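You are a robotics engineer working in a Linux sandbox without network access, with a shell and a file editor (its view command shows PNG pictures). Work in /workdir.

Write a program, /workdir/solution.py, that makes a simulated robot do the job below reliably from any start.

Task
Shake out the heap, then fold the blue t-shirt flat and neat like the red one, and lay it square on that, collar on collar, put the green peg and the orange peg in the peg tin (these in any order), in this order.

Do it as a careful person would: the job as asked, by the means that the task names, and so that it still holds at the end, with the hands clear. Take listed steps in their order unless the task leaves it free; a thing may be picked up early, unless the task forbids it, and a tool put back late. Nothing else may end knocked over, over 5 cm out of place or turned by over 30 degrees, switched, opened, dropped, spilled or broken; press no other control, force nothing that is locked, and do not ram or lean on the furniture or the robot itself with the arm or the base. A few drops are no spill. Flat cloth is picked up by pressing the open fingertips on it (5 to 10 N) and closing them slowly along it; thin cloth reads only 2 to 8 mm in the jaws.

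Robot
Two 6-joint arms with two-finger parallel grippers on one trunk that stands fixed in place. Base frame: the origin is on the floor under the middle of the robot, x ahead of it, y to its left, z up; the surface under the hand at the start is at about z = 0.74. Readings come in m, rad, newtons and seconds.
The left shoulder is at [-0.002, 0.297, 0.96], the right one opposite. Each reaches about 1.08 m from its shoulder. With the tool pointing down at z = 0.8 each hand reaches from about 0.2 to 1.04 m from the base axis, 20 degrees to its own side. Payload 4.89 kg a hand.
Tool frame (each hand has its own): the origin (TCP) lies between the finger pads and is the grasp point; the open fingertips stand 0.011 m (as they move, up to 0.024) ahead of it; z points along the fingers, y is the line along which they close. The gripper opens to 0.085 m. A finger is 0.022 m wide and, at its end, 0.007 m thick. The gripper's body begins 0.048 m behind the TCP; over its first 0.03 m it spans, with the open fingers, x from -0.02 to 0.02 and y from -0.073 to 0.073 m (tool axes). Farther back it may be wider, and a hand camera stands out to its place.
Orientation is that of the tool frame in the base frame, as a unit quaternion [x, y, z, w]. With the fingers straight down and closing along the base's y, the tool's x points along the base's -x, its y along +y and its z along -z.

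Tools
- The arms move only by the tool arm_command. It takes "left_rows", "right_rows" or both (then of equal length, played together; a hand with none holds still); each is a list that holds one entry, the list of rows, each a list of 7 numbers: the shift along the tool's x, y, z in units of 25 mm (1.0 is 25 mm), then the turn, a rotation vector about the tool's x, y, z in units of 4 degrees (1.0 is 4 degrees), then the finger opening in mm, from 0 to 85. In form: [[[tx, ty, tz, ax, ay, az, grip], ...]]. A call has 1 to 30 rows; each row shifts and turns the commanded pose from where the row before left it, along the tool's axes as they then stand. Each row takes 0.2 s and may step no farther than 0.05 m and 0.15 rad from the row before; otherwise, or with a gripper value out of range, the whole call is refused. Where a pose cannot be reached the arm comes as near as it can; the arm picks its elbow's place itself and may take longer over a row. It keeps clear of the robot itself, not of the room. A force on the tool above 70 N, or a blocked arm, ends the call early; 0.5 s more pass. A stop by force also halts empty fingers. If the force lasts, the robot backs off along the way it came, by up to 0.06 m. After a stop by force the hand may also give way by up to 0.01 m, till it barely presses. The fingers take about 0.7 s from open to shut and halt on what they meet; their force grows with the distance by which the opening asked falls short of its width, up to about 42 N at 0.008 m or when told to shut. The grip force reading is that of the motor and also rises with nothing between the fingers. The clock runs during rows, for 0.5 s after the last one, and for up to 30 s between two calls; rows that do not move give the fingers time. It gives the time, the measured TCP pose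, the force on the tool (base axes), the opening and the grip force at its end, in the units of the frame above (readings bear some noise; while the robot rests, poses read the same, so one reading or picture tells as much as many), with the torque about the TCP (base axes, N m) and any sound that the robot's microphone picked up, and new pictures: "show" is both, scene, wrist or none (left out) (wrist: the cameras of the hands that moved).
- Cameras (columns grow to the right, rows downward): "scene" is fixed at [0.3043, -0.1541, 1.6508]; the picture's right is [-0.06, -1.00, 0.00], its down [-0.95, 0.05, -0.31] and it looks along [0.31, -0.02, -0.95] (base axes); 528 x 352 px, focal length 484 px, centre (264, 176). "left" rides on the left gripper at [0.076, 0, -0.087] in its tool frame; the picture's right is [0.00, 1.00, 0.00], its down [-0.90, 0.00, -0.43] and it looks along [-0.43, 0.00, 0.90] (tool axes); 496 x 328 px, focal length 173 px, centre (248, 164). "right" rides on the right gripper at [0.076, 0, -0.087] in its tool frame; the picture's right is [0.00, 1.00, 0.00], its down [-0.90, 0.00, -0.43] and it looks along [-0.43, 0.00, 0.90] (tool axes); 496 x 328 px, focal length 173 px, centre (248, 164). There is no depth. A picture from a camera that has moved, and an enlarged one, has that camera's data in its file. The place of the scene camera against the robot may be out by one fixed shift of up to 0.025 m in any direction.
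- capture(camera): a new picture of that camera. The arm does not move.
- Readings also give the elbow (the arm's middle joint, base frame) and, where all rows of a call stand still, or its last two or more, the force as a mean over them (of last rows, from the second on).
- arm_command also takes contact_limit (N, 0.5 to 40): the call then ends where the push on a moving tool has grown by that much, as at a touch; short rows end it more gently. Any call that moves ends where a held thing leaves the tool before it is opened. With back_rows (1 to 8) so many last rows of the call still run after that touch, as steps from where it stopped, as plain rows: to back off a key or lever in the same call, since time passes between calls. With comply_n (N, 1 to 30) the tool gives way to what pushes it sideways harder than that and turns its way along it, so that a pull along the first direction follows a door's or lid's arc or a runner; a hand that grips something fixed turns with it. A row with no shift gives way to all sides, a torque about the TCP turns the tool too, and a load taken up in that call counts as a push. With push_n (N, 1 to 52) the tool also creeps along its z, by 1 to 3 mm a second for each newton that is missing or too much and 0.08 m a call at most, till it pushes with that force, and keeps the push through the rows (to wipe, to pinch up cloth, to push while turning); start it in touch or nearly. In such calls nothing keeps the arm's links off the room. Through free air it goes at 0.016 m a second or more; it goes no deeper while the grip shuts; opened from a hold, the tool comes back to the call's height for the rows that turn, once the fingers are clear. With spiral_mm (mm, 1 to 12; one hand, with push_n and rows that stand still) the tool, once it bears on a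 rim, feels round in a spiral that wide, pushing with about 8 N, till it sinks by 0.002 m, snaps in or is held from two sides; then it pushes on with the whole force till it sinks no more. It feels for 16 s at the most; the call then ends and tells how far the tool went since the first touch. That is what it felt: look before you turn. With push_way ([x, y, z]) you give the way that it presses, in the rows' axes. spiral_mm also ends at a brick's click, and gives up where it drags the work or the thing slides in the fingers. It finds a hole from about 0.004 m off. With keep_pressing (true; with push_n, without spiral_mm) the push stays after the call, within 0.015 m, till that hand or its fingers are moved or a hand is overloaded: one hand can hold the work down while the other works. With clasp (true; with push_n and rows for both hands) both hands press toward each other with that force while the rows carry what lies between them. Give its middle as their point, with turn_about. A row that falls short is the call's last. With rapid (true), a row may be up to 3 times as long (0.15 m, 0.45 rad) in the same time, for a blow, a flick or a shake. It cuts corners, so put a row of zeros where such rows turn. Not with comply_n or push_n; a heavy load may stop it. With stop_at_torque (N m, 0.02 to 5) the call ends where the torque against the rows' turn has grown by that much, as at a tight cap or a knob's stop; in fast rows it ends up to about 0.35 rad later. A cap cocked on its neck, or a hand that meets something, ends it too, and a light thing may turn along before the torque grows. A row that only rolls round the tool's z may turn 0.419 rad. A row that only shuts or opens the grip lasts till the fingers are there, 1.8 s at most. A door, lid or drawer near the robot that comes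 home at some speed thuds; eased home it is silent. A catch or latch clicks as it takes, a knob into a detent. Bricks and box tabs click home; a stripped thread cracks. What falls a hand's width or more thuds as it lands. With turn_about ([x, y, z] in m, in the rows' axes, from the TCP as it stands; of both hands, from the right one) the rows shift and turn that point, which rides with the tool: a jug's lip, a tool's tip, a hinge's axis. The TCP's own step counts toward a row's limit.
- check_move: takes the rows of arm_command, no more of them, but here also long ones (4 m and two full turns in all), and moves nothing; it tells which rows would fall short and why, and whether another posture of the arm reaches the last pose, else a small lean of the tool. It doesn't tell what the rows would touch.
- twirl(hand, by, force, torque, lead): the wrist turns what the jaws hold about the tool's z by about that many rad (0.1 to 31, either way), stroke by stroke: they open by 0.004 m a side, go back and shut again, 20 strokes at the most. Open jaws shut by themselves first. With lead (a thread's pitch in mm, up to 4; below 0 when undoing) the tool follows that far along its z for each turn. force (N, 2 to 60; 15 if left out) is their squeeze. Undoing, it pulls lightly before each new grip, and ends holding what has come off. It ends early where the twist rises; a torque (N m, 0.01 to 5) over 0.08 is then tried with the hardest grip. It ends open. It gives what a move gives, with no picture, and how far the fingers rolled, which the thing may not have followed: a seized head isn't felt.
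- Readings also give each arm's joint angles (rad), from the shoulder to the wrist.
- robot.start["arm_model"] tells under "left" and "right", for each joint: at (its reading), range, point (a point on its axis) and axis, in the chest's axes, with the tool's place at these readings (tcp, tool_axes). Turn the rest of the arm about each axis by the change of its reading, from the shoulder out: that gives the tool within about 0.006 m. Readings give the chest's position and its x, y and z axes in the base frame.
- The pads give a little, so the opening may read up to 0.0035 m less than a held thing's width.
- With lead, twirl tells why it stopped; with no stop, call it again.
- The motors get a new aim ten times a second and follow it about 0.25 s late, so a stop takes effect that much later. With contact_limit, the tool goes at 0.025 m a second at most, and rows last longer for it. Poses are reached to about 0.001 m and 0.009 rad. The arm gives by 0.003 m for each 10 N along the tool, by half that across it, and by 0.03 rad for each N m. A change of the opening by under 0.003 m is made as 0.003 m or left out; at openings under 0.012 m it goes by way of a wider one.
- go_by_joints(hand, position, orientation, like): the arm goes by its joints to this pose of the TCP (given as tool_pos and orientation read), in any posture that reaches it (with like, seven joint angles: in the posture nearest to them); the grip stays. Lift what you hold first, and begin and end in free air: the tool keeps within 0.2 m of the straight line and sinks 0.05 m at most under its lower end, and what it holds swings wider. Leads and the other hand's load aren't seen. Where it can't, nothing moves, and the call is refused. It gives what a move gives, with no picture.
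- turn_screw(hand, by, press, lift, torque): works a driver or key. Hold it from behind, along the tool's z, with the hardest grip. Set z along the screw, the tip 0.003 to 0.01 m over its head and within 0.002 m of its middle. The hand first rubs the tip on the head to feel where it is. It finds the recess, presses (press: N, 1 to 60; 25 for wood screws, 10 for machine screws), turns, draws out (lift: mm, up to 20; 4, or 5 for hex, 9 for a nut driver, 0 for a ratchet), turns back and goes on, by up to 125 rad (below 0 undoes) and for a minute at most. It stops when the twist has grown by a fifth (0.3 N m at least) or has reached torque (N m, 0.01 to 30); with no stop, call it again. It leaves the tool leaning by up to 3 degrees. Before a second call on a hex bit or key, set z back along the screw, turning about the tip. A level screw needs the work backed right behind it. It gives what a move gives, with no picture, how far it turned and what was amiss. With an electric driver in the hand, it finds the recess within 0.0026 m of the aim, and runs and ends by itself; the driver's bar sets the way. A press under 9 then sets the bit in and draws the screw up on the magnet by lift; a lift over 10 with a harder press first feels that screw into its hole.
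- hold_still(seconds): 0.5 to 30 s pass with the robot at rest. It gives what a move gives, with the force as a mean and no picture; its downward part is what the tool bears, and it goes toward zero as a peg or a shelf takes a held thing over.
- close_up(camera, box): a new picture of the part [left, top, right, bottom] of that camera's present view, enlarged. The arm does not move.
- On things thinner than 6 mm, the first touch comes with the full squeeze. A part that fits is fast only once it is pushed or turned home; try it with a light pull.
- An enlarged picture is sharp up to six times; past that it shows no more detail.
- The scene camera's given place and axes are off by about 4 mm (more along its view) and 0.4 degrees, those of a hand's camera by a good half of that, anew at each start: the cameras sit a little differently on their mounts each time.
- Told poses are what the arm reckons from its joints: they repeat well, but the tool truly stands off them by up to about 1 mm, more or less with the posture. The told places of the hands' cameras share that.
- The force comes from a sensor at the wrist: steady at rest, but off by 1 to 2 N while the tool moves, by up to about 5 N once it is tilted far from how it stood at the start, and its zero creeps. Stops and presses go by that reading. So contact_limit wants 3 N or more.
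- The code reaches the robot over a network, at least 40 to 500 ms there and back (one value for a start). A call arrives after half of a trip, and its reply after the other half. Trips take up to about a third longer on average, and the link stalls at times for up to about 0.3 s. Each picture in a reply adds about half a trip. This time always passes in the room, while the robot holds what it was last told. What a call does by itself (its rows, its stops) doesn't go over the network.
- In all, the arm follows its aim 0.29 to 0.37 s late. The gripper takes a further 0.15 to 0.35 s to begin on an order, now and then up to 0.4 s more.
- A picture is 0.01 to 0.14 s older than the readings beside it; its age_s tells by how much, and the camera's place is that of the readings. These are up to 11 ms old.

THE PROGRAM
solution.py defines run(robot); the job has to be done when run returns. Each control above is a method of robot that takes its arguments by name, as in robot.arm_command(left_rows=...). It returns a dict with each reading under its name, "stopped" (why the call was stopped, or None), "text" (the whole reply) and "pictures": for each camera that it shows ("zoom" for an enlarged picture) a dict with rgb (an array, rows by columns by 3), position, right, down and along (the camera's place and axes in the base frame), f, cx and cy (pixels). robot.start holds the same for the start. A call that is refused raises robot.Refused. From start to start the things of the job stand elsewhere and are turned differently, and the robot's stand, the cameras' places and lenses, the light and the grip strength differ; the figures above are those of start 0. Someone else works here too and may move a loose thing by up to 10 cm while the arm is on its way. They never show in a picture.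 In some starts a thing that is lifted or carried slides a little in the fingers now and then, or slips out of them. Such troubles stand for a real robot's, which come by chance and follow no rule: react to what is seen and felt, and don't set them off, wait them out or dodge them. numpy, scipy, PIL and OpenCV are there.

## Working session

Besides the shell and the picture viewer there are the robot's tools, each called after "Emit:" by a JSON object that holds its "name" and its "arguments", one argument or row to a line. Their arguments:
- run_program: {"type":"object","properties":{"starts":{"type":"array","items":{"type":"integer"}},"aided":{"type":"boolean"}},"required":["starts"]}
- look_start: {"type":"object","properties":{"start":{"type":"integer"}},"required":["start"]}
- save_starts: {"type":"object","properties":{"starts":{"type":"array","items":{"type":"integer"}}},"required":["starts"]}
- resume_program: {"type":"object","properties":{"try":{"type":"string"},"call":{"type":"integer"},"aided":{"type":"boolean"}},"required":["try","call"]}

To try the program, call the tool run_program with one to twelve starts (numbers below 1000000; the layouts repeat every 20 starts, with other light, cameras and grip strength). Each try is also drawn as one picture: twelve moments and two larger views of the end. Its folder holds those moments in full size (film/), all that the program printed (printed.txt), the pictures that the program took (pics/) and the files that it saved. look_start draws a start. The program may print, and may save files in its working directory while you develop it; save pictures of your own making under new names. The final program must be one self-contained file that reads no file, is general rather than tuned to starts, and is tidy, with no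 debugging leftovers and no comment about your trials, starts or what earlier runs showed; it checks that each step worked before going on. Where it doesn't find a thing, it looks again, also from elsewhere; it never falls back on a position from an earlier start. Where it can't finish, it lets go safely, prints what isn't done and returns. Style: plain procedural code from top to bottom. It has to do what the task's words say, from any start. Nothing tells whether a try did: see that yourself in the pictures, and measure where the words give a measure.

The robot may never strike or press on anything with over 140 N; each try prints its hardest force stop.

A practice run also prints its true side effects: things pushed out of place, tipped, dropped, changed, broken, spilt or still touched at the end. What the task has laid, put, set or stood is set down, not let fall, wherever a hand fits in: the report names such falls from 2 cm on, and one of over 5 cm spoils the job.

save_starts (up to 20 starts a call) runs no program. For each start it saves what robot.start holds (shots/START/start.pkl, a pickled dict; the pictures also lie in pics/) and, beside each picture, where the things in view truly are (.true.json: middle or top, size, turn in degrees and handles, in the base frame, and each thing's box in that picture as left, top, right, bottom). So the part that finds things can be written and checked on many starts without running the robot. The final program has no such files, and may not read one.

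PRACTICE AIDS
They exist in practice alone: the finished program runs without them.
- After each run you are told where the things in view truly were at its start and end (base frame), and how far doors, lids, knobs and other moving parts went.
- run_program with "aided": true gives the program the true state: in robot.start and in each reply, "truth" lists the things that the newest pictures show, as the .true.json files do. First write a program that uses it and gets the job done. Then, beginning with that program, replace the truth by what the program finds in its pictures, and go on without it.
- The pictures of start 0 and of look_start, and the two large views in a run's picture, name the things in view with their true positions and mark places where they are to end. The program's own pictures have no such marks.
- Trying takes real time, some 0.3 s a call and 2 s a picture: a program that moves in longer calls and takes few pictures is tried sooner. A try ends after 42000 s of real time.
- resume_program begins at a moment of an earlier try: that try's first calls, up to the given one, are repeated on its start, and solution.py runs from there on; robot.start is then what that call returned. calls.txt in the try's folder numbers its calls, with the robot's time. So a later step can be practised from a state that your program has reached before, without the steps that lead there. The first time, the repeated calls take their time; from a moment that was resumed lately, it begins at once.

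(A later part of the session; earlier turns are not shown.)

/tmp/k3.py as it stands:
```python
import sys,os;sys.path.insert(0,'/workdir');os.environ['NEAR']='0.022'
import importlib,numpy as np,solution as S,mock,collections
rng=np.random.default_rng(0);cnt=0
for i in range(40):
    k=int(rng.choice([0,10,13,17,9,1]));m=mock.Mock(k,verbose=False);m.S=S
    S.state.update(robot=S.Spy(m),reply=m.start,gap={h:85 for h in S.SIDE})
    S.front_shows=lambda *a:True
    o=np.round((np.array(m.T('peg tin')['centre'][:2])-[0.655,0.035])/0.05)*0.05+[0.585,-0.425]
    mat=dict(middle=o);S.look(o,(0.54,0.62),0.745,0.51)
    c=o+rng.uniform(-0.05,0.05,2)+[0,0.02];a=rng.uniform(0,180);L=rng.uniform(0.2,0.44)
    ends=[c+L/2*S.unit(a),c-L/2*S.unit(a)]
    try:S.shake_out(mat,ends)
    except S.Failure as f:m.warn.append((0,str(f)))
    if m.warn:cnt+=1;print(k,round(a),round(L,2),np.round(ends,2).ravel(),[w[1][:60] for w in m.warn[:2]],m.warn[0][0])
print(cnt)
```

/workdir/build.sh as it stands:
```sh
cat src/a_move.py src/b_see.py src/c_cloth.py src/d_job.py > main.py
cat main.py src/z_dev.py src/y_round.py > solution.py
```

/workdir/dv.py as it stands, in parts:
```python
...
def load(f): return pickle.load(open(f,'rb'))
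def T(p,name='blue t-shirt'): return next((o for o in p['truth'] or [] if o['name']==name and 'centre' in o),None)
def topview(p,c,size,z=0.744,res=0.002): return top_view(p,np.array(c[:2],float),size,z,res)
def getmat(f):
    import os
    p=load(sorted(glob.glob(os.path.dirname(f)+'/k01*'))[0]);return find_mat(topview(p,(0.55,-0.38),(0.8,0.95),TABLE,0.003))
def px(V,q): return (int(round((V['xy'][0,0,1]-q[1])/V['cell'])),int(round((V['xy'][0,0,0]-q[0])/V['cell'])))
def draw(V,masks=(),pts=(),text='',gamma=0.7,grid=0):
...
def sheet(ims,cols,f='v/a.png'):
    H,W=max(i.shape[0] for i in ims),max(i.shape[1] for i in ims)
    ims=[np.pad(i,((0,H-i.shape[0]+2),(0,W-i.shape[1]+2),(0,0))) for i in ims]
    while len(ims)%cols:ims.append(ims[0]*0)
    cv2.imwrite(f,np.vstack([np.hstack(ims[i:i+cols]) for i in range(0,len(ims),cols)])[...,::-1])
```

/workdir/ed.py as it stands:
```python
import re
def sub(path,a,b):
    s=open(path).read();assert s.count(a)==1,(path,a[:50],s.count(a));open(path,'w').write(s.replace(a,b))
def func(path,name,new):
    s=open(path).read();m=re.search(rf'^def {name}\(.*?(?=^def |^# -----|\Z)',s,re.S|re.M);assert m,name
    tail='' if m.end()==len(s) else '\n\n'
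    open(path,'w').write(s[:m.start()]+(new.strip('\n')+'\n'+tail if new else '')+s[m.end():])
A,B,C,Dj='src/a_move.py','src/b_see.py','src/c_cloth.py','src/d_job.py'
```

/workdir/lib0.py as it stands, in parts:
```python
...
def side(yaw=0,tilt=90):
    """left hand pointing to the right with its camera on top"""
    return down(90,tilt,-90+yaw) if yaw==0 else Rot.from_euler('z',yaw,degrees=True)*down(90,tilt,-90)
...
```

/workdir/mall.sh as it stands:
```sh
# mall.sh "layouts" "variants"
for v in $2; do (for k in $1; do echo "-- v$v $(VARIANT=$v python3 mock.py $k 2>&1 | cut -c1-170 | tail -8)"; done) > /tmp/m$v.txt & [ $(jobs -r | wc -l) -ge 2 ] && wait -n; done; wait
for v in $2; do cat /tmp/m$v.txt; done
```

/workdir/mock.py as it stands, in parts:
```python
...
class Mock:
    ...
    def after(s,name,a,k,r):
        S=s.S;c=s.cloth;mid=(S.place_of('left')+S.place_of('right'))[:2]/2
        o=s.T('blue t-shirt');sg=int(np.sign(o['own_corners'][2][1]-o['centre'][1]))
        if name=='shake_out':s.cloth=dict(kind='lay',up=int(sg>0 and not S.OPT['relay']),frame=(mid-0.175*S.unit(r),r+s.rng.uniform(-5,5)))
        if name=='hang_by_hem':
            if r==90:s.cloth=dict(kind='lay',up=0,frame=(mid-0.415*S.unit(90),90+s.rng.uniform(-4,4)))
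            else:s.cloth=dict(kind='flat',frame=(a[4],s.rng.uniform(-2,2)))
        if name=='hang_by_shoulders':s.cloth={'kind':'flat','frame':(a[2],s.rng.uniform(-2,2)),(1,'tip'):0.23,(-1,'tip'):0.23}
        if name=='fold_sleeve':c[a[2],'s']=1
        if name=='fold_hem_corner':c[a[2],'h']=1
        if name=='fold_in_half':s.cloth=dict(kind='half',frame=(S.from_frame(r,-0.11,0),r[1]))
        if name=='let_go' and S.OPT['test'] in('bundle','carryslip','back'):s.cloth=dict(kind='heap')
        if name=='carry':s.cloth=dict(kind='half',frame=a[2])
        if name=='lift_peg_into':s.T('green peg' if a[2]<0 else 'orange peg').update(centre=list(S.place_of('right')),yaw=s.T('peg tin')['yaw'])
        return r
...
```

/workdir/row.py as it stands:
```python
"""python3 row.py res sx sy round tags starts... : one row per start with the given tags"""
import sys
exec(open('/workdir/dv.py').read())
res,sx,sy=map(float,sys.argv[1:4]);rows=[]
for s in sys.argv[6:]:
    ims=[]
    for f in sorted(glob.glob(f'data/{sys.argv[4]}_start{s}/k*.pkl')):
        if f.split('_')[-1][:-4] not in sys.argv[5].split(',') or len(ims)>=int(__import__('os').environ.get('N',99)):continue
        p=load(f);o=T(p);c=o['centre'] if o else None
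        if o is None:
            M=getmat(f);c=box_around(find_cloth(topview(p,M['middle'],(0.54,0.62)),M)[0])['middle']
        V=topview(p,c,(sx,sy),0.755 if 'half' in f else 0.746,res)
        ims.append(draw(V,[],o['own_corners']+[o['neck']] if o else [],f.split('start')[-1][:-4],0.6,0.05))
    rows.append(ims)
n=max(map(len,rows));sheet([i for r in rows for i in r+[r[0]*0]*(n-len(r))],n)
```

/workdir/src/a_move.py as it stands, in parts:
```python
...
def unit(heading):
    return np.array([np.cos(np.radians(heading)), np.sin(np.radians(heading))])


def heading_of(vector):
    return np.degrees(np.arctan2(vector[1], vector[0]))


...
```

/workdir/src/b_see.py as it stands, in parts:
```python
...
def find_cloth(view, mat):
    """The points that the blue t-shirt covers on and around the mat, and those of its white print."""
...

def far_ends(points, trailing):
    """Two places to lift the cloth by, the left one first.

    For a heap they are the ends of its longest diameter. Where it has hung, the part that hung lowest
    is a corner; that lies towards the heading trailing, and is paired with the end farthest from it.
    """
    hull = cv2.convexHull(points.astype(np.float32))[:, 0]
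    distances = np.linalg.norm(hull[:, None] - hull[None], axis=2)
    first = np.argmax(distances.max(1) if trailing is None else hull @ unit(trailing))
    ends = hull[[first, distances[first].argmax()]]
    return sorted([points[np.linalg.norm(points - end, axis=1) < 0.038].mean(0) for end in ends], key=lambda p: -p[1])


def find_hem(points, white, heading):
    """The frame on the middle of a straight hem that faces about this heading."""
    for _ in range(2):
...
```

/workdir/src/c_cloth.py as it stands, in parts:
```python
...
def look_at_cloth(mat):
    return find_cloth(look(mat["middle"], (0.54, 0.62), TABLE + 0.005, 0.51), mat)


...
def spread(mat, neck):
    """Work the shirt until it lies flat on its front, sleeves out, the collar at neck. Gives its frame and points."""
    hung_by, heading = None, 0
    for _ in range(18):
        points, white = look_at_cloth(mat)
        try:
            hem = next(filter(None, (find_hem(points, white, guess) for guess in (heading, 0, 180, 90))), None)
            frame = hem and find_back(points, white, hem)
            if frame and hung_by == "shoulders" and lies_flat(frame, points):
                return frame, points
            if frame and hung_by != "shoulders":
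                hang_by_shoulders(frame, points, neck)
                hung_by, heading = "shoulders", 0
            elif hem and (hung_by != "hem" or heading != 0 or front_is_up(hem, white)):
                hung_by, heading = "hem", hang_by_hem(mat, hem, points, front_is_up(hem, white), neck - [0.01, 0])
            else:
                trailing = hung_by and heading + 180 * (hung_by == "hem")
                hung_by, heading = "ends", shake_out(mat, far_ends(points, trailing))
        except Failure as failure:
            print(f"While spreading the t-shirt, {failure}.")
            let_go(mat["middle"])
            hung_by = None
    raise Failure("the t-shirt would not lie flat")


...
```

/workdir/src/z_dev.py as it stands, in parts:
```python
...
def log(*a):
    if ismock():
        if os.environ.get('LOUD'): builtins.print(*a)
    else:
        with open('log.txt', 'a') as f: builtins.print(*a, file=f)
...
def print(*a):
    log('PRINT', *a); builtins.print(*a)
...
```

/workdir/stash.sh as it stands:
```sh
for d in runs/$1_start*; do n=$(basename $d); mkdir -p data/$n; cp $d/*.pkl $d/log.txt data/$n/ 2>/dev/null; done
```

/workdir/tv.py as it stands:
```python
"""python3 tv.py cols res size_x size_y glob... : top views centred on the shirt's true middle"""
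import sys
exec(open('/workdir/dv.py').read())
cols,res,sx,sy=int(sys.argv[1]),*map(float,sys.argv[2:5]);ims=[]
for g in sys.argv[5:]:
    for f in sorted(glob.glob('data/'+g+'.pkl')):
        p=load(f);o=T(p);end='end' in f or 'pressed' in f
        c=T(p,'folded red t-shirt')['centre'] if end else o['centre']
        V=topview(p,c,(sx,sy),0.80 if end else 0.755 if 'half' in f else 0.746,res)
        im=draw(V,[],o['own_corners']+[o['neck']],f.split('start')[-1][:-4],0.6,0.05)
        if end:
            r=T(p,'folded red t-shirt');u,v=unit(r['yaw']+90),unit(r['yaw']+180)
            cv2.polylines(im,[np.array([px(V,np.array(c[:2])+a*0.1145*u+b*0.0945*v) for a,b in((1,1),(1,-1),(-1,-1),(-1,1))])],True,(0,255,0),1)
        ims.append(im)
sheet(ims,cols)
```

```bash
cd /workdir; python3 - <<'E'
exec(open('ed.py').read())
func(B,'far_ends','''
def far_ends(points, trailing):
    """Two places to lift the cloth by, the left one first.

    One is its outermost part towards the heading trailing (what hung lowest is a corner), else an end
    of its longest diameter. The other is as far from that as the hands can work side by side.
    """
    hull = cv2.convexHull(points.astype(np.float32))[:, 0]
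    farthest = np.linalg.norm(hull[:, None] - hull[None], axis=2).max(1)
    first = hull[np.argmax(farthest if trailing is None else hull @ unit(trailing))]
    ahead, aside = abs(points - first).T
    second = points[np.argmax(np.hypot(ahead, aside) * (ahead < 1.2 * aside))]
    ends = [points[np.linalg.norm(points - end, axis=1) < 0.038].mean(0) for end in (first, second)]
    return sorted(ends, key=lambda end: -end[1])
''')
sub(C,'''    for _ in range(18):
        points, white = look_at_cloth(mat)''','''    for attempt in range(18):
        points, white = look_at_cloth(mat)''')
sub(C,'''            hung_by = None
    raise''','''            hung_by, heading = "ends", 137 * attempt
    raise''')
E
sh build.sh; sed -i 's/a=rng.uniform(0,180)/a=rng.choice([40,45,60,120,135,140])/; s/range(40)/range(50)/' /tmp/k3.py; python3 /tmp/k3.py
cat > /tmp/e3.py <<'E'
exec(open('/workdir/dv.py').read())
ns={};exec(open('src_r7/a_move.py').read()+open('src_r7/b_see.py').read(),ns)
worst=0
for d in sorted(glob.glob('data/01[12]_start*')):
    f=glob.glob(d+'/k03*')[0];M=getmat(f);P,W=find_cloth(topview(load(f),M['middle'],(0.54,0.62),0.745),M)
    a,b=np.array(far_ends(P,None)),np.array(ns['far_ends'](P));worst=max(worst,abs(a-b).max())
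print(worst,heading_of(a[0]-a[1]))
ims=[]
for f,t in (('306/k15_letgo',None),('306/k17_lay1',180),('307/k13_letgo',None),('307/k15_lay1',180),('307/k17_lay1',180),('307/k23_lay1',0),('307/k25_lay1',0),('319/k13_letgo',None),('319/k15_lay1',180),('319/k17_lay1',180),('319/k20_hem',180),('319/k24_lay1',0),('309/k14_letgo',None),('309/k18_lay1',180),('309/k20_lay1',0),('309/k22_lay1',0)):
    f='data/012_start'+f+'.pkl';M=getmat(f);p=load(f);V=topview(p,M['middle'],(0.54,0.62),0.745);P,W=find_cloth(V,M);o=T(p)
    im=draw(V,[],o['own_corners'],f[14:-4])
    for i,q in enumerate(o['own_corners']):cv2.putText(im,'HHSS'[i],px(V,q),0,0.4,(255,255,0),1)
    for q in far_ends(P,t):cv2.circle(im,px(V,q),5,(0,255,0),2)
    ims.append(im)
sheet(ims,6)
E
python3 /tmp/e3.py
```

```text
0 40 0.26 [ 0.72 -0.29  0.52 -0.46] ['left link6 basket [ 0.713 -0.178  0.819]', 'left link6 basket [ 0.713 -0.178  0.819]'] 3
0 40 0.37 [ 0.74 -0.31  0.46 -0.55] ['left link6 basket [ 0.74  -0.184  0.799]', 'left link6 basket [ 0.74  -0.184  0.799]'] 3
2
9.476309226930102e-05 122.4177299475928
```

View /workdir/v/a.png

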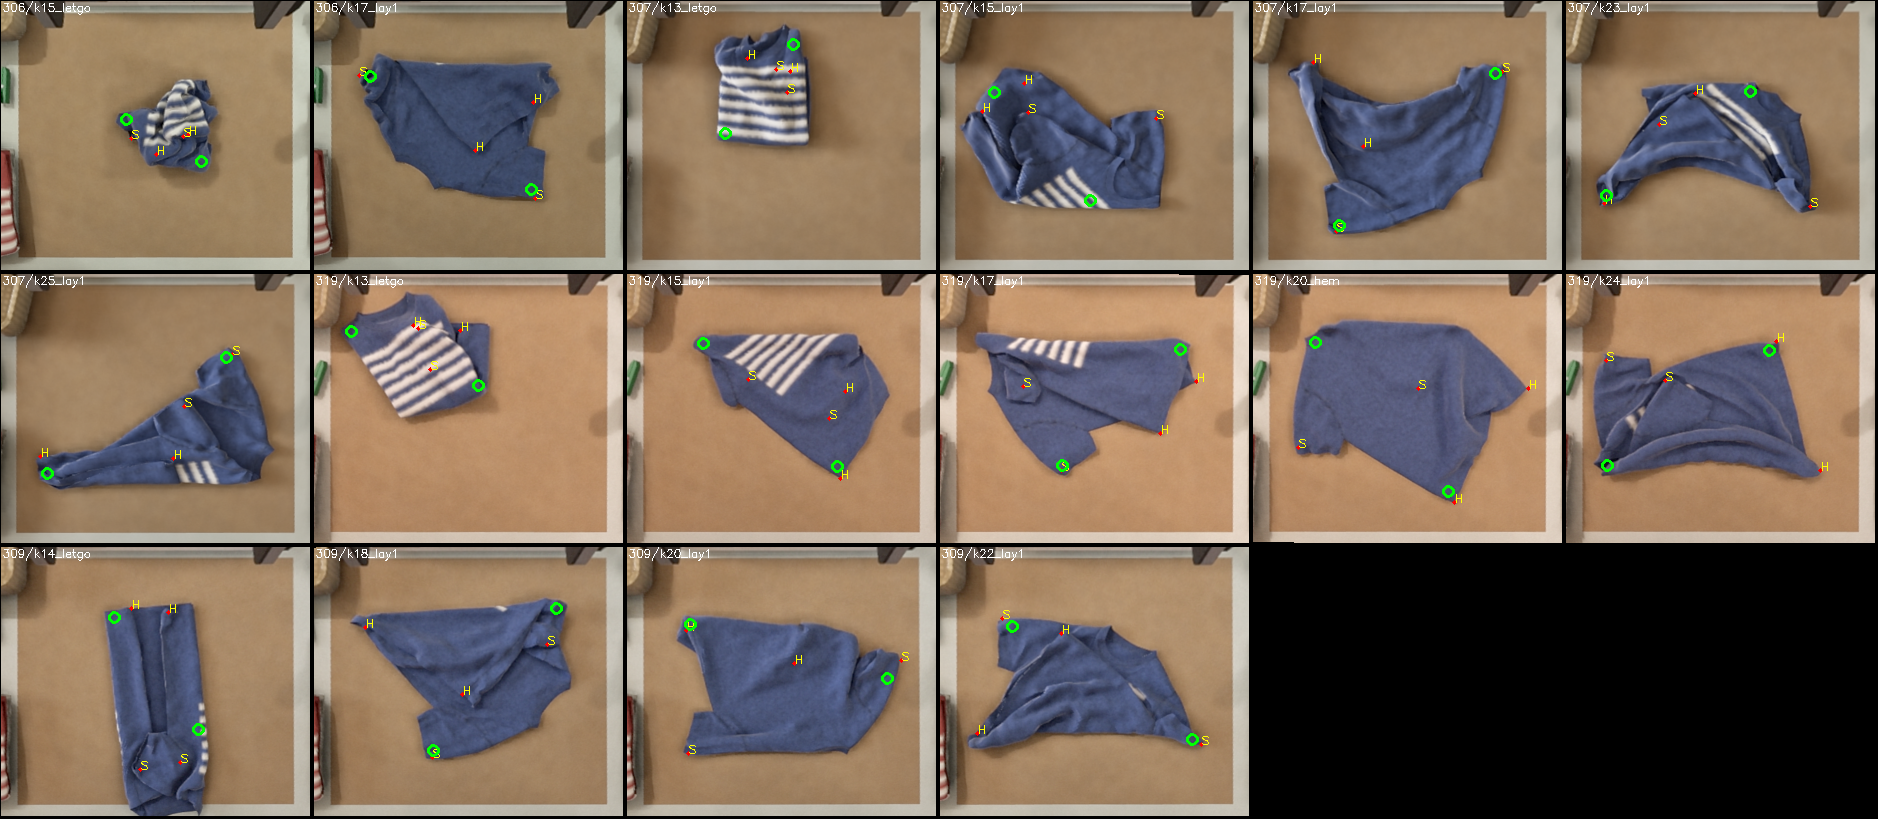

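```bash
cd /workdir; python3 - <<'E'
exec(open('ed.py').read())
sub(B,"first = hull[np.argmax(farthest if trailing is None else hull @ unit(trailing))]","first = hull[np.argmax(farthest if trailing is None else hull @ unit(trailing) + 0.5 * farthest)]")
E
sh build.sh; python3 /tmp/e3.py; bash mall.sh "5 18 19" "0" | grep -v "^Done\|test over\|flat at" | cut -c1-100
```

```text
9.476309226930102e-05 122.4177299475928
-- v0 ===== 5
time 213 calls 85 (np.float64(0.032), 'left', 4, array([0.296, 0.093, 0.871]), 'carry')
-- v0 ===== 18
time 191 calls 77 (np.float64(0.026), 'left', 4, array([0.336, 0.099, 0.871]), 'carry')
-- v0 ===== 19
time 214 calls 85 (np.float64(0.034), 'left', 4, array([0.28 , 0.041, 0.871]), 'carry')
```

Emit:
{"name": "run_program", "arguments": {
  "starts": [329,339,325,338],
  "aided": true
}}

```text
start 329: the program ran to its end; ended at 594 s after 191 calls; force stops 0; side effects: none; picture: runs/013_start329/film.png
truly, at the start (base frame, m): blue t-shirt middle [0.533, -0.419, 0.773], its own corners (two of the hem, then the upper outer ends) [[0.461, -0.426, 0.741], [0.521, -0.413, 0.741], [0.586, -0.514, 0.741], [0.49, -0.338, 0.741]], the middle of its top edge [0.606, -0.423, 0.742], 19% lying open; green peg middle [0.656, -0.098, 0.748], turned 6.0 degrees; peg tin top [0.605, 0.035, 0.744], turned -90.0 degrees; orange peg middle [0.617, -0.054, 0.748], turned -7.0 degrees; blue rag middle [0.667, 0.242, 0.841], its own corners [[0.78, 0.153, 0.841], [0.758, 0.349, 0.841], [0.561, 0.328, 0.841], [0.583, 0.132, 0.841]], 100% lying open; peg tin middle [0.605, 0.035, 0.757], turned -90.0 degrees; folded red t-shirt middle [0.414, -0.053, 0.771], turned -85.0 degrees; folded cream t-shirt middle [0.426, -0.045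, 0.75], turned -87.0 degrees; filter lid middle [0.57, -0.813, 0.855], turned -90.0 degrees; spice mill leaflet middle [0.42, 0.325, 0.84], turned -90.0 degrees; drip filter middle [0.57, -0.813, 0.823], turned -90.0 degrees; bean jug middle [0.854, 0.228, 0.896], turned -70.0 degrees; coffee tray leaflet middle [0.899, -0.435, 0.873], turned -90.0 degrees; enamel cup middle [0.561, -0.809, 0.775], turned 160.0 degrees; wicker basket middle [0.813, -0.036, 0.77], turned -90.0 degrees
truly, at the end (base frame, m): blue t-shirt middle [0.399, -0.05, 0.796], its own corners (two of the hem, then the upper outer ends) [[0.467, -0.019, 0.797], [0.406, -0.054, 0.789], [0.418, -0.092, 0.791], [0.456, -0.055, 0.807]], the middle of its top edge [0.52, -0.054, 0.783], 29% lying open; green peg middle [0.656, -0.098, 0.748], turned 6.0 degrees; peg tin top [0.605, 0.035, 0.744], turned -90.0 degrees; orange peg middle [0.617, -0.054, 0.748], turned -7.0 degrees; spice mill leaflet middle [0.42, 0.325, 0.84], turned -90.0 degrees; blue rag middle [0.667, 0.242, 0.841], its own corners [[0.78, 0.153, 0.841], [0.758, 0.349, 0.841], [0.561, 0.328, 0.841], [0.583, 0.132, 0.841]], 100% lying open; folded red t-shirt middle [0.413, -0.049, 0.771], turned -85.0 degrees; folded cream t-shirt middle [0.426, -0.043, 0.75], turned -87.0 degrees; peg tin middle [0.605, 0.035, 0.757], turned -90.0 degrees; dry crust middle [0.846, 0.535, 0.855], turned -57.0 degrees; crust dish middle [0.87, 0.55, 0.852], turned 90.0 degrees; bean jug middle [0.854, 0.228, 0.896], turned -70.0 degrees; dry crust middle [0.89, 0.537, 0.855], turned 61.0 degrees
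flat at 97.8
While folding the t-shirt in half, TEST.
While working on the t-shirt, it could not be folded in half.
flat at 451.7
Done: folding and stacking the blue t-shirt.
test over

start 339: the program ran to its end; ended at 334 s after 88 calls; force stops 0; side effects: none; picture: runs/013_start339/film.png
truly, at the start (base frame, m): blue t-shirt middle [0.527, -0.431, 0.773], its own corners (two of the hem, then the upper outer ends) [[0.599, -0.424, 0.741], [0.54, -0.436, 0.741], [0.475, -0.335, 0.741], [0.571, -0.511, 0.741]], the middle of its top edge [0.454, -0.427, 0.742], 19% lying open; green peg middle [0.601, -0.124, 0.748], turned -21.0 degrees; peg tin top [0.605, 0.035, 0.744], turned -90.0 degrees; orange peg middle [0.59, -0.063, 0.748], turned 21.0 degrees; blue rag middle [0.667, 0.242, 0.841], its own corners [[0.78, 0.153, 0.841], [0.758, 0.349, 0.841], [0.561, 0.328, 0.841], [0.583, 0.132, 0.841]], 100% lying open; peg tin middle [0.605, 0.035, 0.757], turned -90.0 degrees; folded red t-shirt middle [0.398, -0.041, 0.771], turned -89.0 degrees; spice mill leaflet middle [0.42, 0.325, 0.84], turned -90.0 degrees; folded cream t-shirt middle [0.408, -0.037, 0.75], turned -91.0 degrees; bean jug middle [0.854, 0.228, 0.896], turned -70.0 degrees; wicker basket middle [0.809, -0.042, 0.77], turned -96.0 degrees; filter lid middle [0.57, -0.813, 0.855], turned -90.0 degrees
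truly, at the end (base frame, m): blue t-shirt middle [0.487, -0.39, 0.745], its own corners (two of the hem, then the upper outer ends) [[0.708, -0.226, 0.749], [0.712, -0.546, 0.742], [0.398, -0.61, 0.741], [0.402, -0.185, 0.741]], the middle of its top edge [0.33, -0.399, 0.742], 92% lying open; green peg middle [0.601, -0.124, 0.748], turned -21.0 degrees; peg tin top [0.605, 0.035, 0.744], turned -90.0 degrees; orange peg middle [0.59, -0.063, 0.748], turned 21.0 degrees; blue rag middle [0.667, 0.242, 0.841], its own corners [[0.78, 0.153, 0.841], [0.758, 0.349, 0.841], [0.561, 0.328, 0.841], [0.583, 0.132, 0.841]], 100% lying open; peg tin middle [0.605, 0.035, 0.757], turned -90.0 degrees; folded red t-shirt middle [0.398, -0.041, 0.771], turned -89.0 degrees; folded cream t-shirt middle [0.408, -0.037, 0.75], turned -91.0 degrees; spice mill leaflet middle [0.42, 0.325, 0.84], turned -90.0 degrees; bean jug middle [0.854, 0.228, 0.896], turned -70.0 degrees; wicker basket middle [0.809, -0.042, 0.77], turned -96.0 degrees; coffee tray leaflet middle [0.899, -0.435, 0.873], turned -90.0 degrees
test over

start 325: the program ran to its end; ended at 338 s after 106 calls; force stops 0; side effects: none; picture: runs/013_start325/film.png
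truly, at the start (base frame, m): blue t-shirt middle [0.527, -0.381, 0.773], its own corners (two of the hem, then the upper outer ends) [[0.599, -0.374, 0.741], [0.54, -0.386, 0.741], [0.474, -0.285, 0.741], [0.571, -0.462, 0.741]], the middle of its top edge [0.454, -0.377, 0.742], 19% lying open; green peg middle [0.625, -0.066, 0.748], turned -31.0 degrees; peg tin top [0.605, 0.085, 0.744], turned -90.0 degrees; orange peg middle [0.62, 0.003, 0.748], turned 2.0 degrees; blue rag middle [0.667, 0.292, 0.841], its own corners [[0.78, 0.203, 0.841], [0.758, 0.399, 0.841], [0.561, 0.378, 0.841], [0.583, 0.182, 0.841]], 100% lying open; peg tin middle [0.605, 0.085, 0.757], turned -90.0 degrees; folded red t-shirt middle [0.406, 0.001, 0.771], turned -94.0 degrees; spice mill leaflet middle [0.42, 0.375, 0.84], turned -90.0 degrees; coffee tray leaflet middle [0.899, -0.385, 0.873], turned -90.0 degrees; folded cream t-shirt middle [0.416, 0.001, 0.75], turned -96.0 degrees; bean jug middle [0.854, 0.278, 0.896], turned -70.0 degrees; filter lid middle [0.57, -0.763, 0.855], turned -90.0 degrees; wicker basket middle [0.783, 0.004, 0.77], turned -92.0 degrees; drip filter middle [0.57, -0.763, 0.823], turned -90.0 degrees; enamel cup middle [0.561, -0.76, 0.775], turned 160.0 degrees
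truly, at the end (base frame, m): blue t-shirt middle [0.56, -0.365, 0.746], its own corners (two of the hem, then the upper outer ends) [[0.642, -0.189, 0.743], [0.631, -0.496, 0.746], [0.493, -0.526, 0.741], [0.44, -0.161, 0.741]], the middle of its top edge [0.38, -0.386, 0.742], 75% lying open; green peg middle [0.623, -0.09, 0.748], turned 14.0 degrees; peg tin top [0.605, 0.085, 0.744], turned -90.0 degrees; orange peg middle [0.62, 0.003, 0.748], turned 2.0 degrees; blue rag middle [0.667, 0.292, 0.841], its own corners [[0.78, 0.203, 0.841], [0.758, 0.399, 0.841], [0.561, 0.378, 0.841], [0.583, 0.182, 0.841]], 100% lying open; peg tin middle [0.605, 0.085, 0.757], turned -90.0 degrees; folded red t-shirt middle [0.406, 0.006, 0.771], turned -93.0 degrees; spice mill leaflet middle [0.42, 0.375, 0.84], turned -90.0 degrees; folded cream t-shirt middle [0.416, 0.002, 0.75], turned -96.0 degrees; bean jug middle [0.854, 0.278, 0.896], turned -70.0 degrees; wicker basket middle [0.782, 0.005, 0.77], turned -94.0 degrees; coffee tray leaflet middle [0.899, -0.385, 0.873], turned -90.0 degrees
While spreading the t-shirt, the cloth slipped out of the fingers.
While spreading the t-shirt, the t-shirt could not be gripped.
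While spreading the t-shirt, the t-shirt could not be gripped.
While spreading the t-shirt, the t-shirt could not be gripped.
test over

start 338: the program ran to its end; ended at 460 s after 140 calls; force stops 0; side effects: none; picture: runs/013_start338/film.png
truly, at the start (base frame, m): blue t-shirt middle [0.583, -0.369, 0.773], its own corners (two of the hem, then the upper outer ends) [[0.511, -0.376, 0.741], [0.571, -0.363, 0.741], [0.636, -0.464, 0.741], [0.54, -0.288, 0.741]], the middle of its top edge [0.656, -0.373, 0.742], 19% lying open; green peg middle [0.641, -0.065, 0.748], turned -132.0 degrees; peg tin top [0.655, 0.085, 0.744], turned -90.0 degrees; orange peg middle [0.677, -0.001, 0.748], turned 11.0 degrees; folded red t-shirt middle [0.455, 0.02, 0.771], turned -88.0 degrees; folded cream t-shirt middle [0.465, 0.025, 0.75], turned -90.0 degrees; peg tin middle [0.655, 0.085, 0.757], turned -90.0 degrees; blue rag middle [0.717, 0.292, 0.841], its own corners [[0.83, 0.203, 0.841], [0.808, 0.399, 0.841], [0.611, 0.378, 0.841], [0.633, 0.182, 0.841]], 100% lying open; filter lid middle [0.62, -0.763, 0.855], turned -90.0 degrees; drip filter middle [0.62, -0.763, 0.823], turned -90.0 degrees; spice mill leaflet middle [0.47, 0.375, 0.84], turned -90.0 degrees; wicker basket middle [0.836, 0.014, 0.77], turned -92.0 degrees; enamel cup middle [0.611, -0.759, 0.775], turned 160.0 degrees; coffee tray leaflet middle [0.949, -0.385, 0.873], turned -90.0 degrees
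truly, at the end (base frame, m): blue t-shirt middle [0.45, 0.017, 0.796], its own corners (two of the hem, then the upper outer ends) [[0.515, 0.039, 0.802], [0.503, -0.046, 0.8], [0.476, 0.018, 0.787], [0.51, -0.018, 0.802]], the middle of its top edge [0.562, 0.028, 0.783], 28% lying open; green peg middle [0.641, -0.065, 0.748], turned -132.0 degrees; peg tin top [0.655, 0.085, 0.744], turned -90.0 degrees; orange peg middle [0.677, -0.001, 0.748], turned 11.0 degrees; spice mill leaflet middle [0.47, 0.375, 0.84], turned -90.0 degrees; blue rag middle [0.717, 0.292, 0.841], its own corners [[0.83, 0.203, 0.841], [0.808, 0.399, 0.841], [0.611, 0.378, 0.841], [0.633, 0.182, 0.841]], 100% lying open; folded red t-shirt middle [0.455, 0.02, 0.771], turned -88.0 degrees; folded cream t-shirt middle [0.465, 0.025, 0.75], turned -90.0 degrees; peg tin middle [0.655, 0.085, 0.757], turned -90.0 degrees
flat at 315.4
Done: folding and stacking the blue t-shirt.
test over
```

```bash
cd /workdir; sh stash.sh 013; python3 meas.py 013; for d in data/013_*; do echo -n "${d: -3}: "; ls $d | sed 's/k[0-9]*_//; s/.pkl//' | grep -v "^mat\|^look\|log.txt\|^scene\|^o\|peg" | tr '\n' ' '; echo; done; grep -h "seen\|PRINT\|->" data/013_start339/log.txt | grep -v "find_hem -> None" | cut -c1-130 | tail -n +4; N=14 python3 row.py 0.0034 0.56 0.6 013 lay1,hem,top,letgo 339 329 325 338
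```

```text
329 bundle w [187 177 166 147] neck [217   1] len 230 exc 9 askew 1 top 0.784
329 END    l [ 88  90  97 101] r [-90 -83 -90 -93] neck [106 -14] x [-102   99] y [-93 101] top 0.819 lowest corner 0.786
338 bundle w [178 177 174 161] neck [211   9] len 229 exc 9 askew -2 top 0.783
338 END    l [80 86 89 97] r [-87 -85 -90 -88] neck [107   4] x [-109  104] y [-94 102] top 0.815 lowest corner 0.787
325: pile letgo lay1 lay1 letgo lay1 letgo letgo lay1 lay1 hem hem 
329: pile lay1 hem top sleeve tuck sleeve corner letgo letgo lay1 lay1 lay1 lay1 hem hem hem top sleeve corner sleeve tuck pile half end 
338: pile lay1 lay1 hem hem hem top hem top hem top sleeve corner sleeve corner pile half end 
339: pile lay1 hem hem top hem top hem top hem top 
     find_pile -> {'frame': (([ 0.402, -0.038]), (2.011)), 'length': (0.212), 'width': (0.169), 'right': (-0.124)}
    seen look top 0.85 open 0.19
     far_ends -> [([ 0.475, -0.342]), ([ 0.581, -0.506])]
     front_is_up -> True
    seen lay1 top 0.784 open 0.62
     find_hem -> (([ 0.403, -0.422]), (181.202))
     find_back -> None
     front_is_up -> False
    seen hem top 0.777 open 0.6
     find_hem -> (([ 0.518, -0.218]), (91.884))
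     find_back -> None
     front_is_up -> False
    seen hem top 0.771 open 0.92
     find_hem -> (([ 0.716, -0.383]), (-1.770))
     find_back -> (([ 0.295, -0.38 ]), (-0.400))
     sleeve_tip -> [0.128 0.207]
     sleeve_tip -> [0.117 0.213]
    seen top top 0.775 open 0.89
     find_hem -> (([ 0.716, -0.395]), (-2.214))
     find_back -> (([ 0.331, -0.384]), (-1.674))
     lies_flat -> False
     front_is_up -> False
    seen hem top 0.764 open 0.95
     find_hem -> (([ 0.716, -0.393]), (0.481))
     find_back -> (([ 0.29 , -0.399]), (0.906))
     sleeve_tip -> [0.095 0.206]
     sleeve_tip -> [0.116 0.236]
    seen top top 0.765 open 0.93
     find_hem -> (([ 0.715, -0.389]), (-0.781))
     find_back -> (([ 0.298, -0.402]), (1.650))
     lies_flat -> False
     front_is_up -> False
    seen hem top 0.771 open 0.92
     find_hem -> (([ 0.712, -0.392]), (-0.052))
     find_back -> (([ 0.288, -0.396]), (0.488))
     sleeve_tip -> [0.088 0.198]
     sleeve_tip -> [0.096 0.198]
    seen top top 0.772 open 0.92
     find_hem -> (([ 0.716, -0.383]), (0.048))
     find_back -> (([ 0.305, -0.4  ]), (2.435))
     lies_flat -> False
     front_is_up -> False
    seen hem top 0.767 open 0.92
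     find_hem -> (([ 0.716, -0.39 ]), (0.624))
     find_back -> (([ 0.291, -0.401]), (1.438))
     sleeve_tip -> [0.088 0.202]
     sleeve_tip -> [0.1   0.199]
    seen top top 0.765 open 0.92
```

View /workdir/v/a.png

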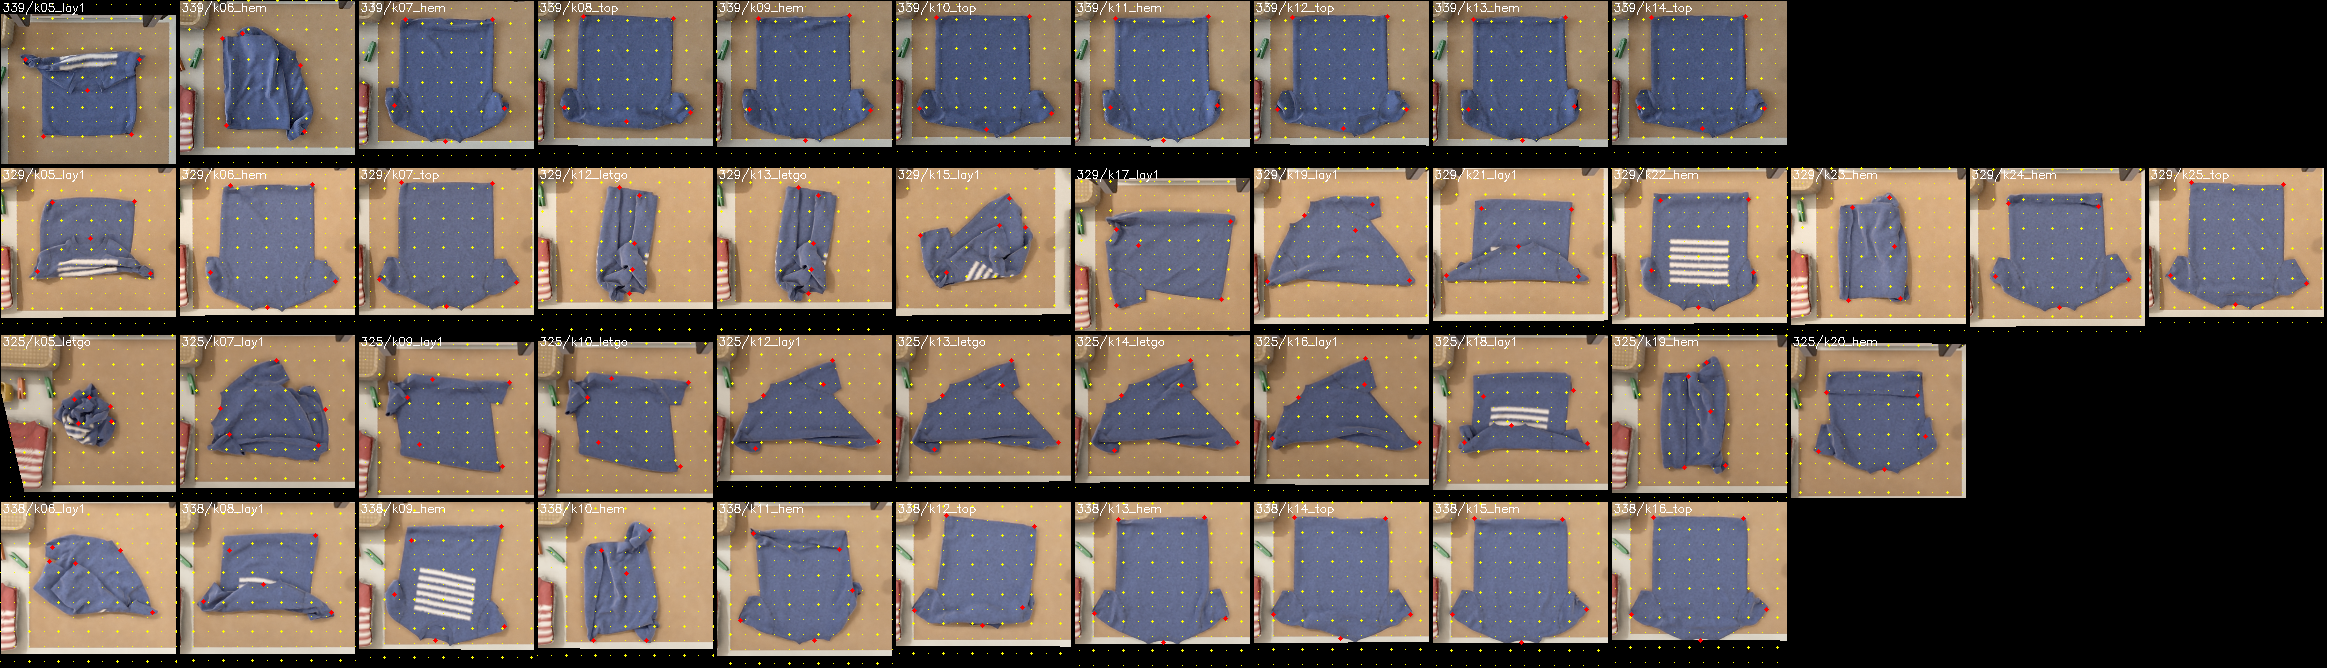

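```bash
cd /workdir; cat > /tmp/e4.py <<'E'
exec(open('/workdir/dv.py').read())
import re
mm=lambda a:np.round(np.array(a)*1000).astype(int)
for d in sorted(glob.glob('data/01[123]_start*')):
    fs=sorted(glob.glob(d+'/k*.pkl'));L=open(d+'/log.txt').read().split('\n')
    for i,f in enumerate(fs):
        if not f.endswith('_top.pkl'):continue
        p=load(f);o=T(p);q=load(fs[i-1]);b=T(q)
        if not o or not b:continue
        rows=[l for l in L if re.match(r'\d+ ',l) and q['call']<int(l.split()[0])<p['call']]
        pin=[l for l in rows if 'pinch' in l][-1];lay=[l for l in rows if l.split()[1]=='hang_by_shoulders']
        if len(lay)<2:continue
        g=lambda l:np.array([[float(v) for v in m.split()] for m in re.findall(r'[lr]:\[([^\]]*)\]',l)])
        P,Q=g(pin),g(lay[-1]);u=unit(heading_of(P[0,:2]-P[1,:2])-90)
        drop=(P[:,:2].mean(0)-b['neck'][:2])@u;after=Q[:,0].mean()-o['neck'][0]
        print(f[8:-8],'span',mm(np.linalg.norm(P[0]-P[1])),'drop',mm(drop),'after',mm(after),'BAD' if drop-after>0.018 else '   ','o',re.findall(r'o=([\d.]+)',pin),'len',mm(np.mean(o['own_corners'][:2],0)[0]-o['neck'][0]),'z',o['neck'][2],'F',re.findall(r'F(\[[^\]]*\])',lay[0]))
E
python3 /tmp/e4.py; python3 tv.py 4 0.0012 0.5 0.52 '013_start339/k0[89]*' '013_start339/k10*' '013_start338/k1[234]*' '012_start301/k0[67]*'
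```

```text
_start300/k08 span 320 drop 56 after 55     o ['2.5', '2.8'] len 414 z 0.742 F ['[2 1 0]', '[ 0 -1 -1]']
_start301/k07 span 318 drop 52 after 60     o ['3.9', '4.8'] len 417 z 0.742 F ['[ 0  1 -1]', '[0 0 0]']
_start301/k09 span 319 drop 54 after 62     o ['2.8', '4.5'] len 418 z 0.742 F ['[ 0  1 -1]', '[0 0 0]']
_start303/k08 span 314 drop 53 after 56     o ['2.9', '3.6'] len 418 z 0.742 F ['[0 0 0]', '[-1  0  0]']
_start306/k07 span 316 drop 55 after 57     o ['2.4', '4.4'] len 420 z 0.742 F ['[ 0 -1 -1]', '[ 0  0 -1]']
_start307/k07 span 315 drop 54 after 55     o ['2.3', '3.2'] len 417 z 0.742 F ['[1 2 0]', '[0 0 0]']
_start309/k07 span 315 drop 48 after 55     o ['2.6', '3.2'] len 420 z 0.742 F ['[ 2 -1 -1]', '[ 1 -1  0]']
_start310/k07 span 317 drop 57 after 59     o ['2.9', '4.0'] len 418 z 0.742 F ['[ 0  0 -1]', '[ 1  0 -1]']
_start311/k08 span 314 drop 58 after 58     o ['2.3', '4.8'] len 414 z 0.743 F ['[-1  0 -1]', '[0 0 0]']
_start313/k07 span 317 drop 49 after 54     o ['2.8', '3.2'] len 419 z 0.742 F ['[2 0 0]', '[0 0 0]']
_start316/k07 span 319 drop 48 after 54     o ['2.4', '2.4'] len 422 z 0.742 F ['[0 0 0]', '[ 0  0 -1]']
_start317/k08 span 320 drop 59 after 62     o ['3.7', '3.2'] len 418 z 0.743 F ['[ 0 -2 -1]', '[-1  0  0]']
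_start319/k08 span 316 drop 55 after 58     o ['3.2', '3.2'] len 420 z 0.742 F ['[-2  0  0]', '[0 0 0]']
_start329/k07 span 315 drop 53 after 55     o ['2.4', '2.7'] len 420 z 0.742 F ['[ 1  0 -1]', '[0 0 0]']
_start329/k25 span 319 drop 60 after 55     o ['2.4', '2.7'] len 413 z 0.742 F ['[ 1  0 -2]', '[ 1  0 -1]']
_start338/k12 span 319 drop 84 after 25 BAD o ['2.8', '2.4'] len 354 z 0.742 F ['[ 1  0 -1]', '[1 0 0]']
_start338/k14 span 315 drop 63 after 57     o ['3.2', '3.2'] len 411 z 0.742 F ['[ 2  1 -1]', '[0 0 0]']
_start338/k16 span 318 drop 57 after 62     o ['2.8', '3.2'] len 417 z 0.742 F ['[ 1  1 -1]', '[ 0  0 -1]']
_start339/k08 span 318 drop 66 after 4 BAD o ['2.8', '5.2'] len 353 z 0.742 F ['[ 0  1 -2]', '[0 0 0]']
_start339/k10 span 316 drop 60 after 32 BAD o ['3.6', '3.6'] len 382 z 0.742 F ['[ 0  1 -1]', '[0 0 0]']
_start339/k12 span 317 drop 62 after 28 BAD o ['3.6', '3.2'] len 380 z 0.742 F ['[ 0  0 -2]', '[0 0 0]']
_start339/k14 span 317 drop 63 after 28 BAD o ['5.2', '2.8'] len 380 z 0.742 F ['[ 0  2 -2]', '[0 1 0]']
```

View /workdir/v/a.png

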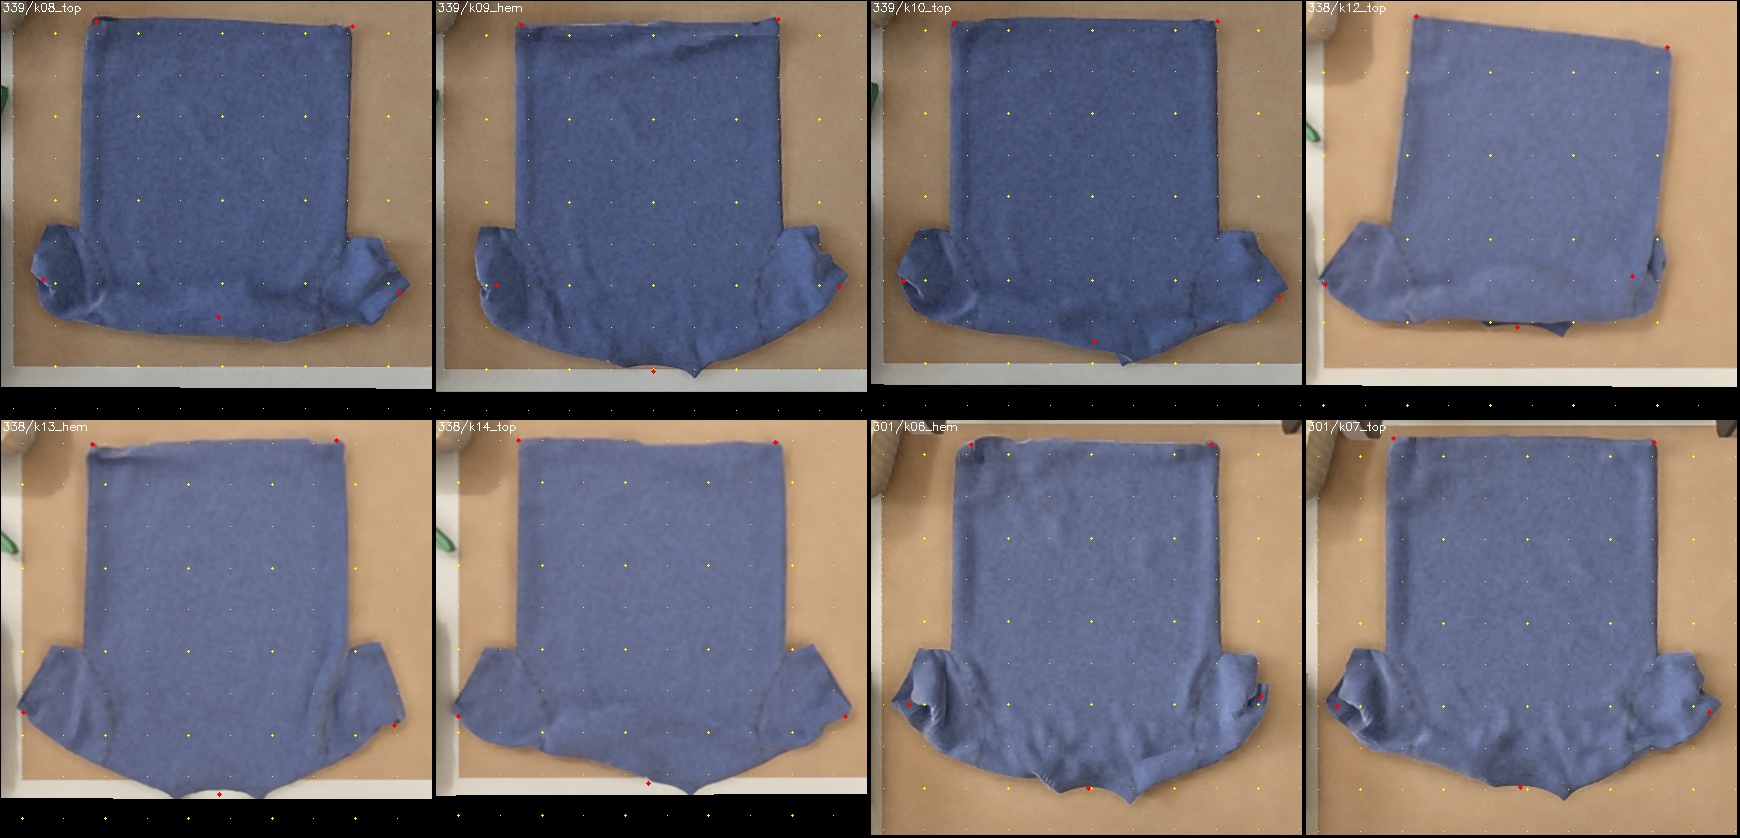

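```bash
cd /workdir; ls; wc -l src/*.py; cat build.sh
```

```text
act1.py
build.sh
data
dv.py
e.py
ed.py
fake.py
kin.py
lib0.py
lib1.py
m3.py
main.py
mall.sh
meas.py
mk.py
mock.py
mont.py
pics
pv.py
row.py
runs
see1.py
sheet.py
shots
slots
solution.py
src
src_r5
src_r6
src_r7
start0
stash.sh
t.py
tv.py
util.py
v
watch.log
watch.sh
x1.py
x2.py
x3.py
  208 src/a_move.py
  322 src/b_see.py
  347 src/c_cloth.py
  129 src/d_job.py
   46 src/y_round.py
  101 src/z_dev.py
 1153 total
cat src/a_move.py src/b_see.py src/c_cloth.py src/d_job.py > main.py
cat main.py src/z_dev.py src/y_round.py > solution.py
```

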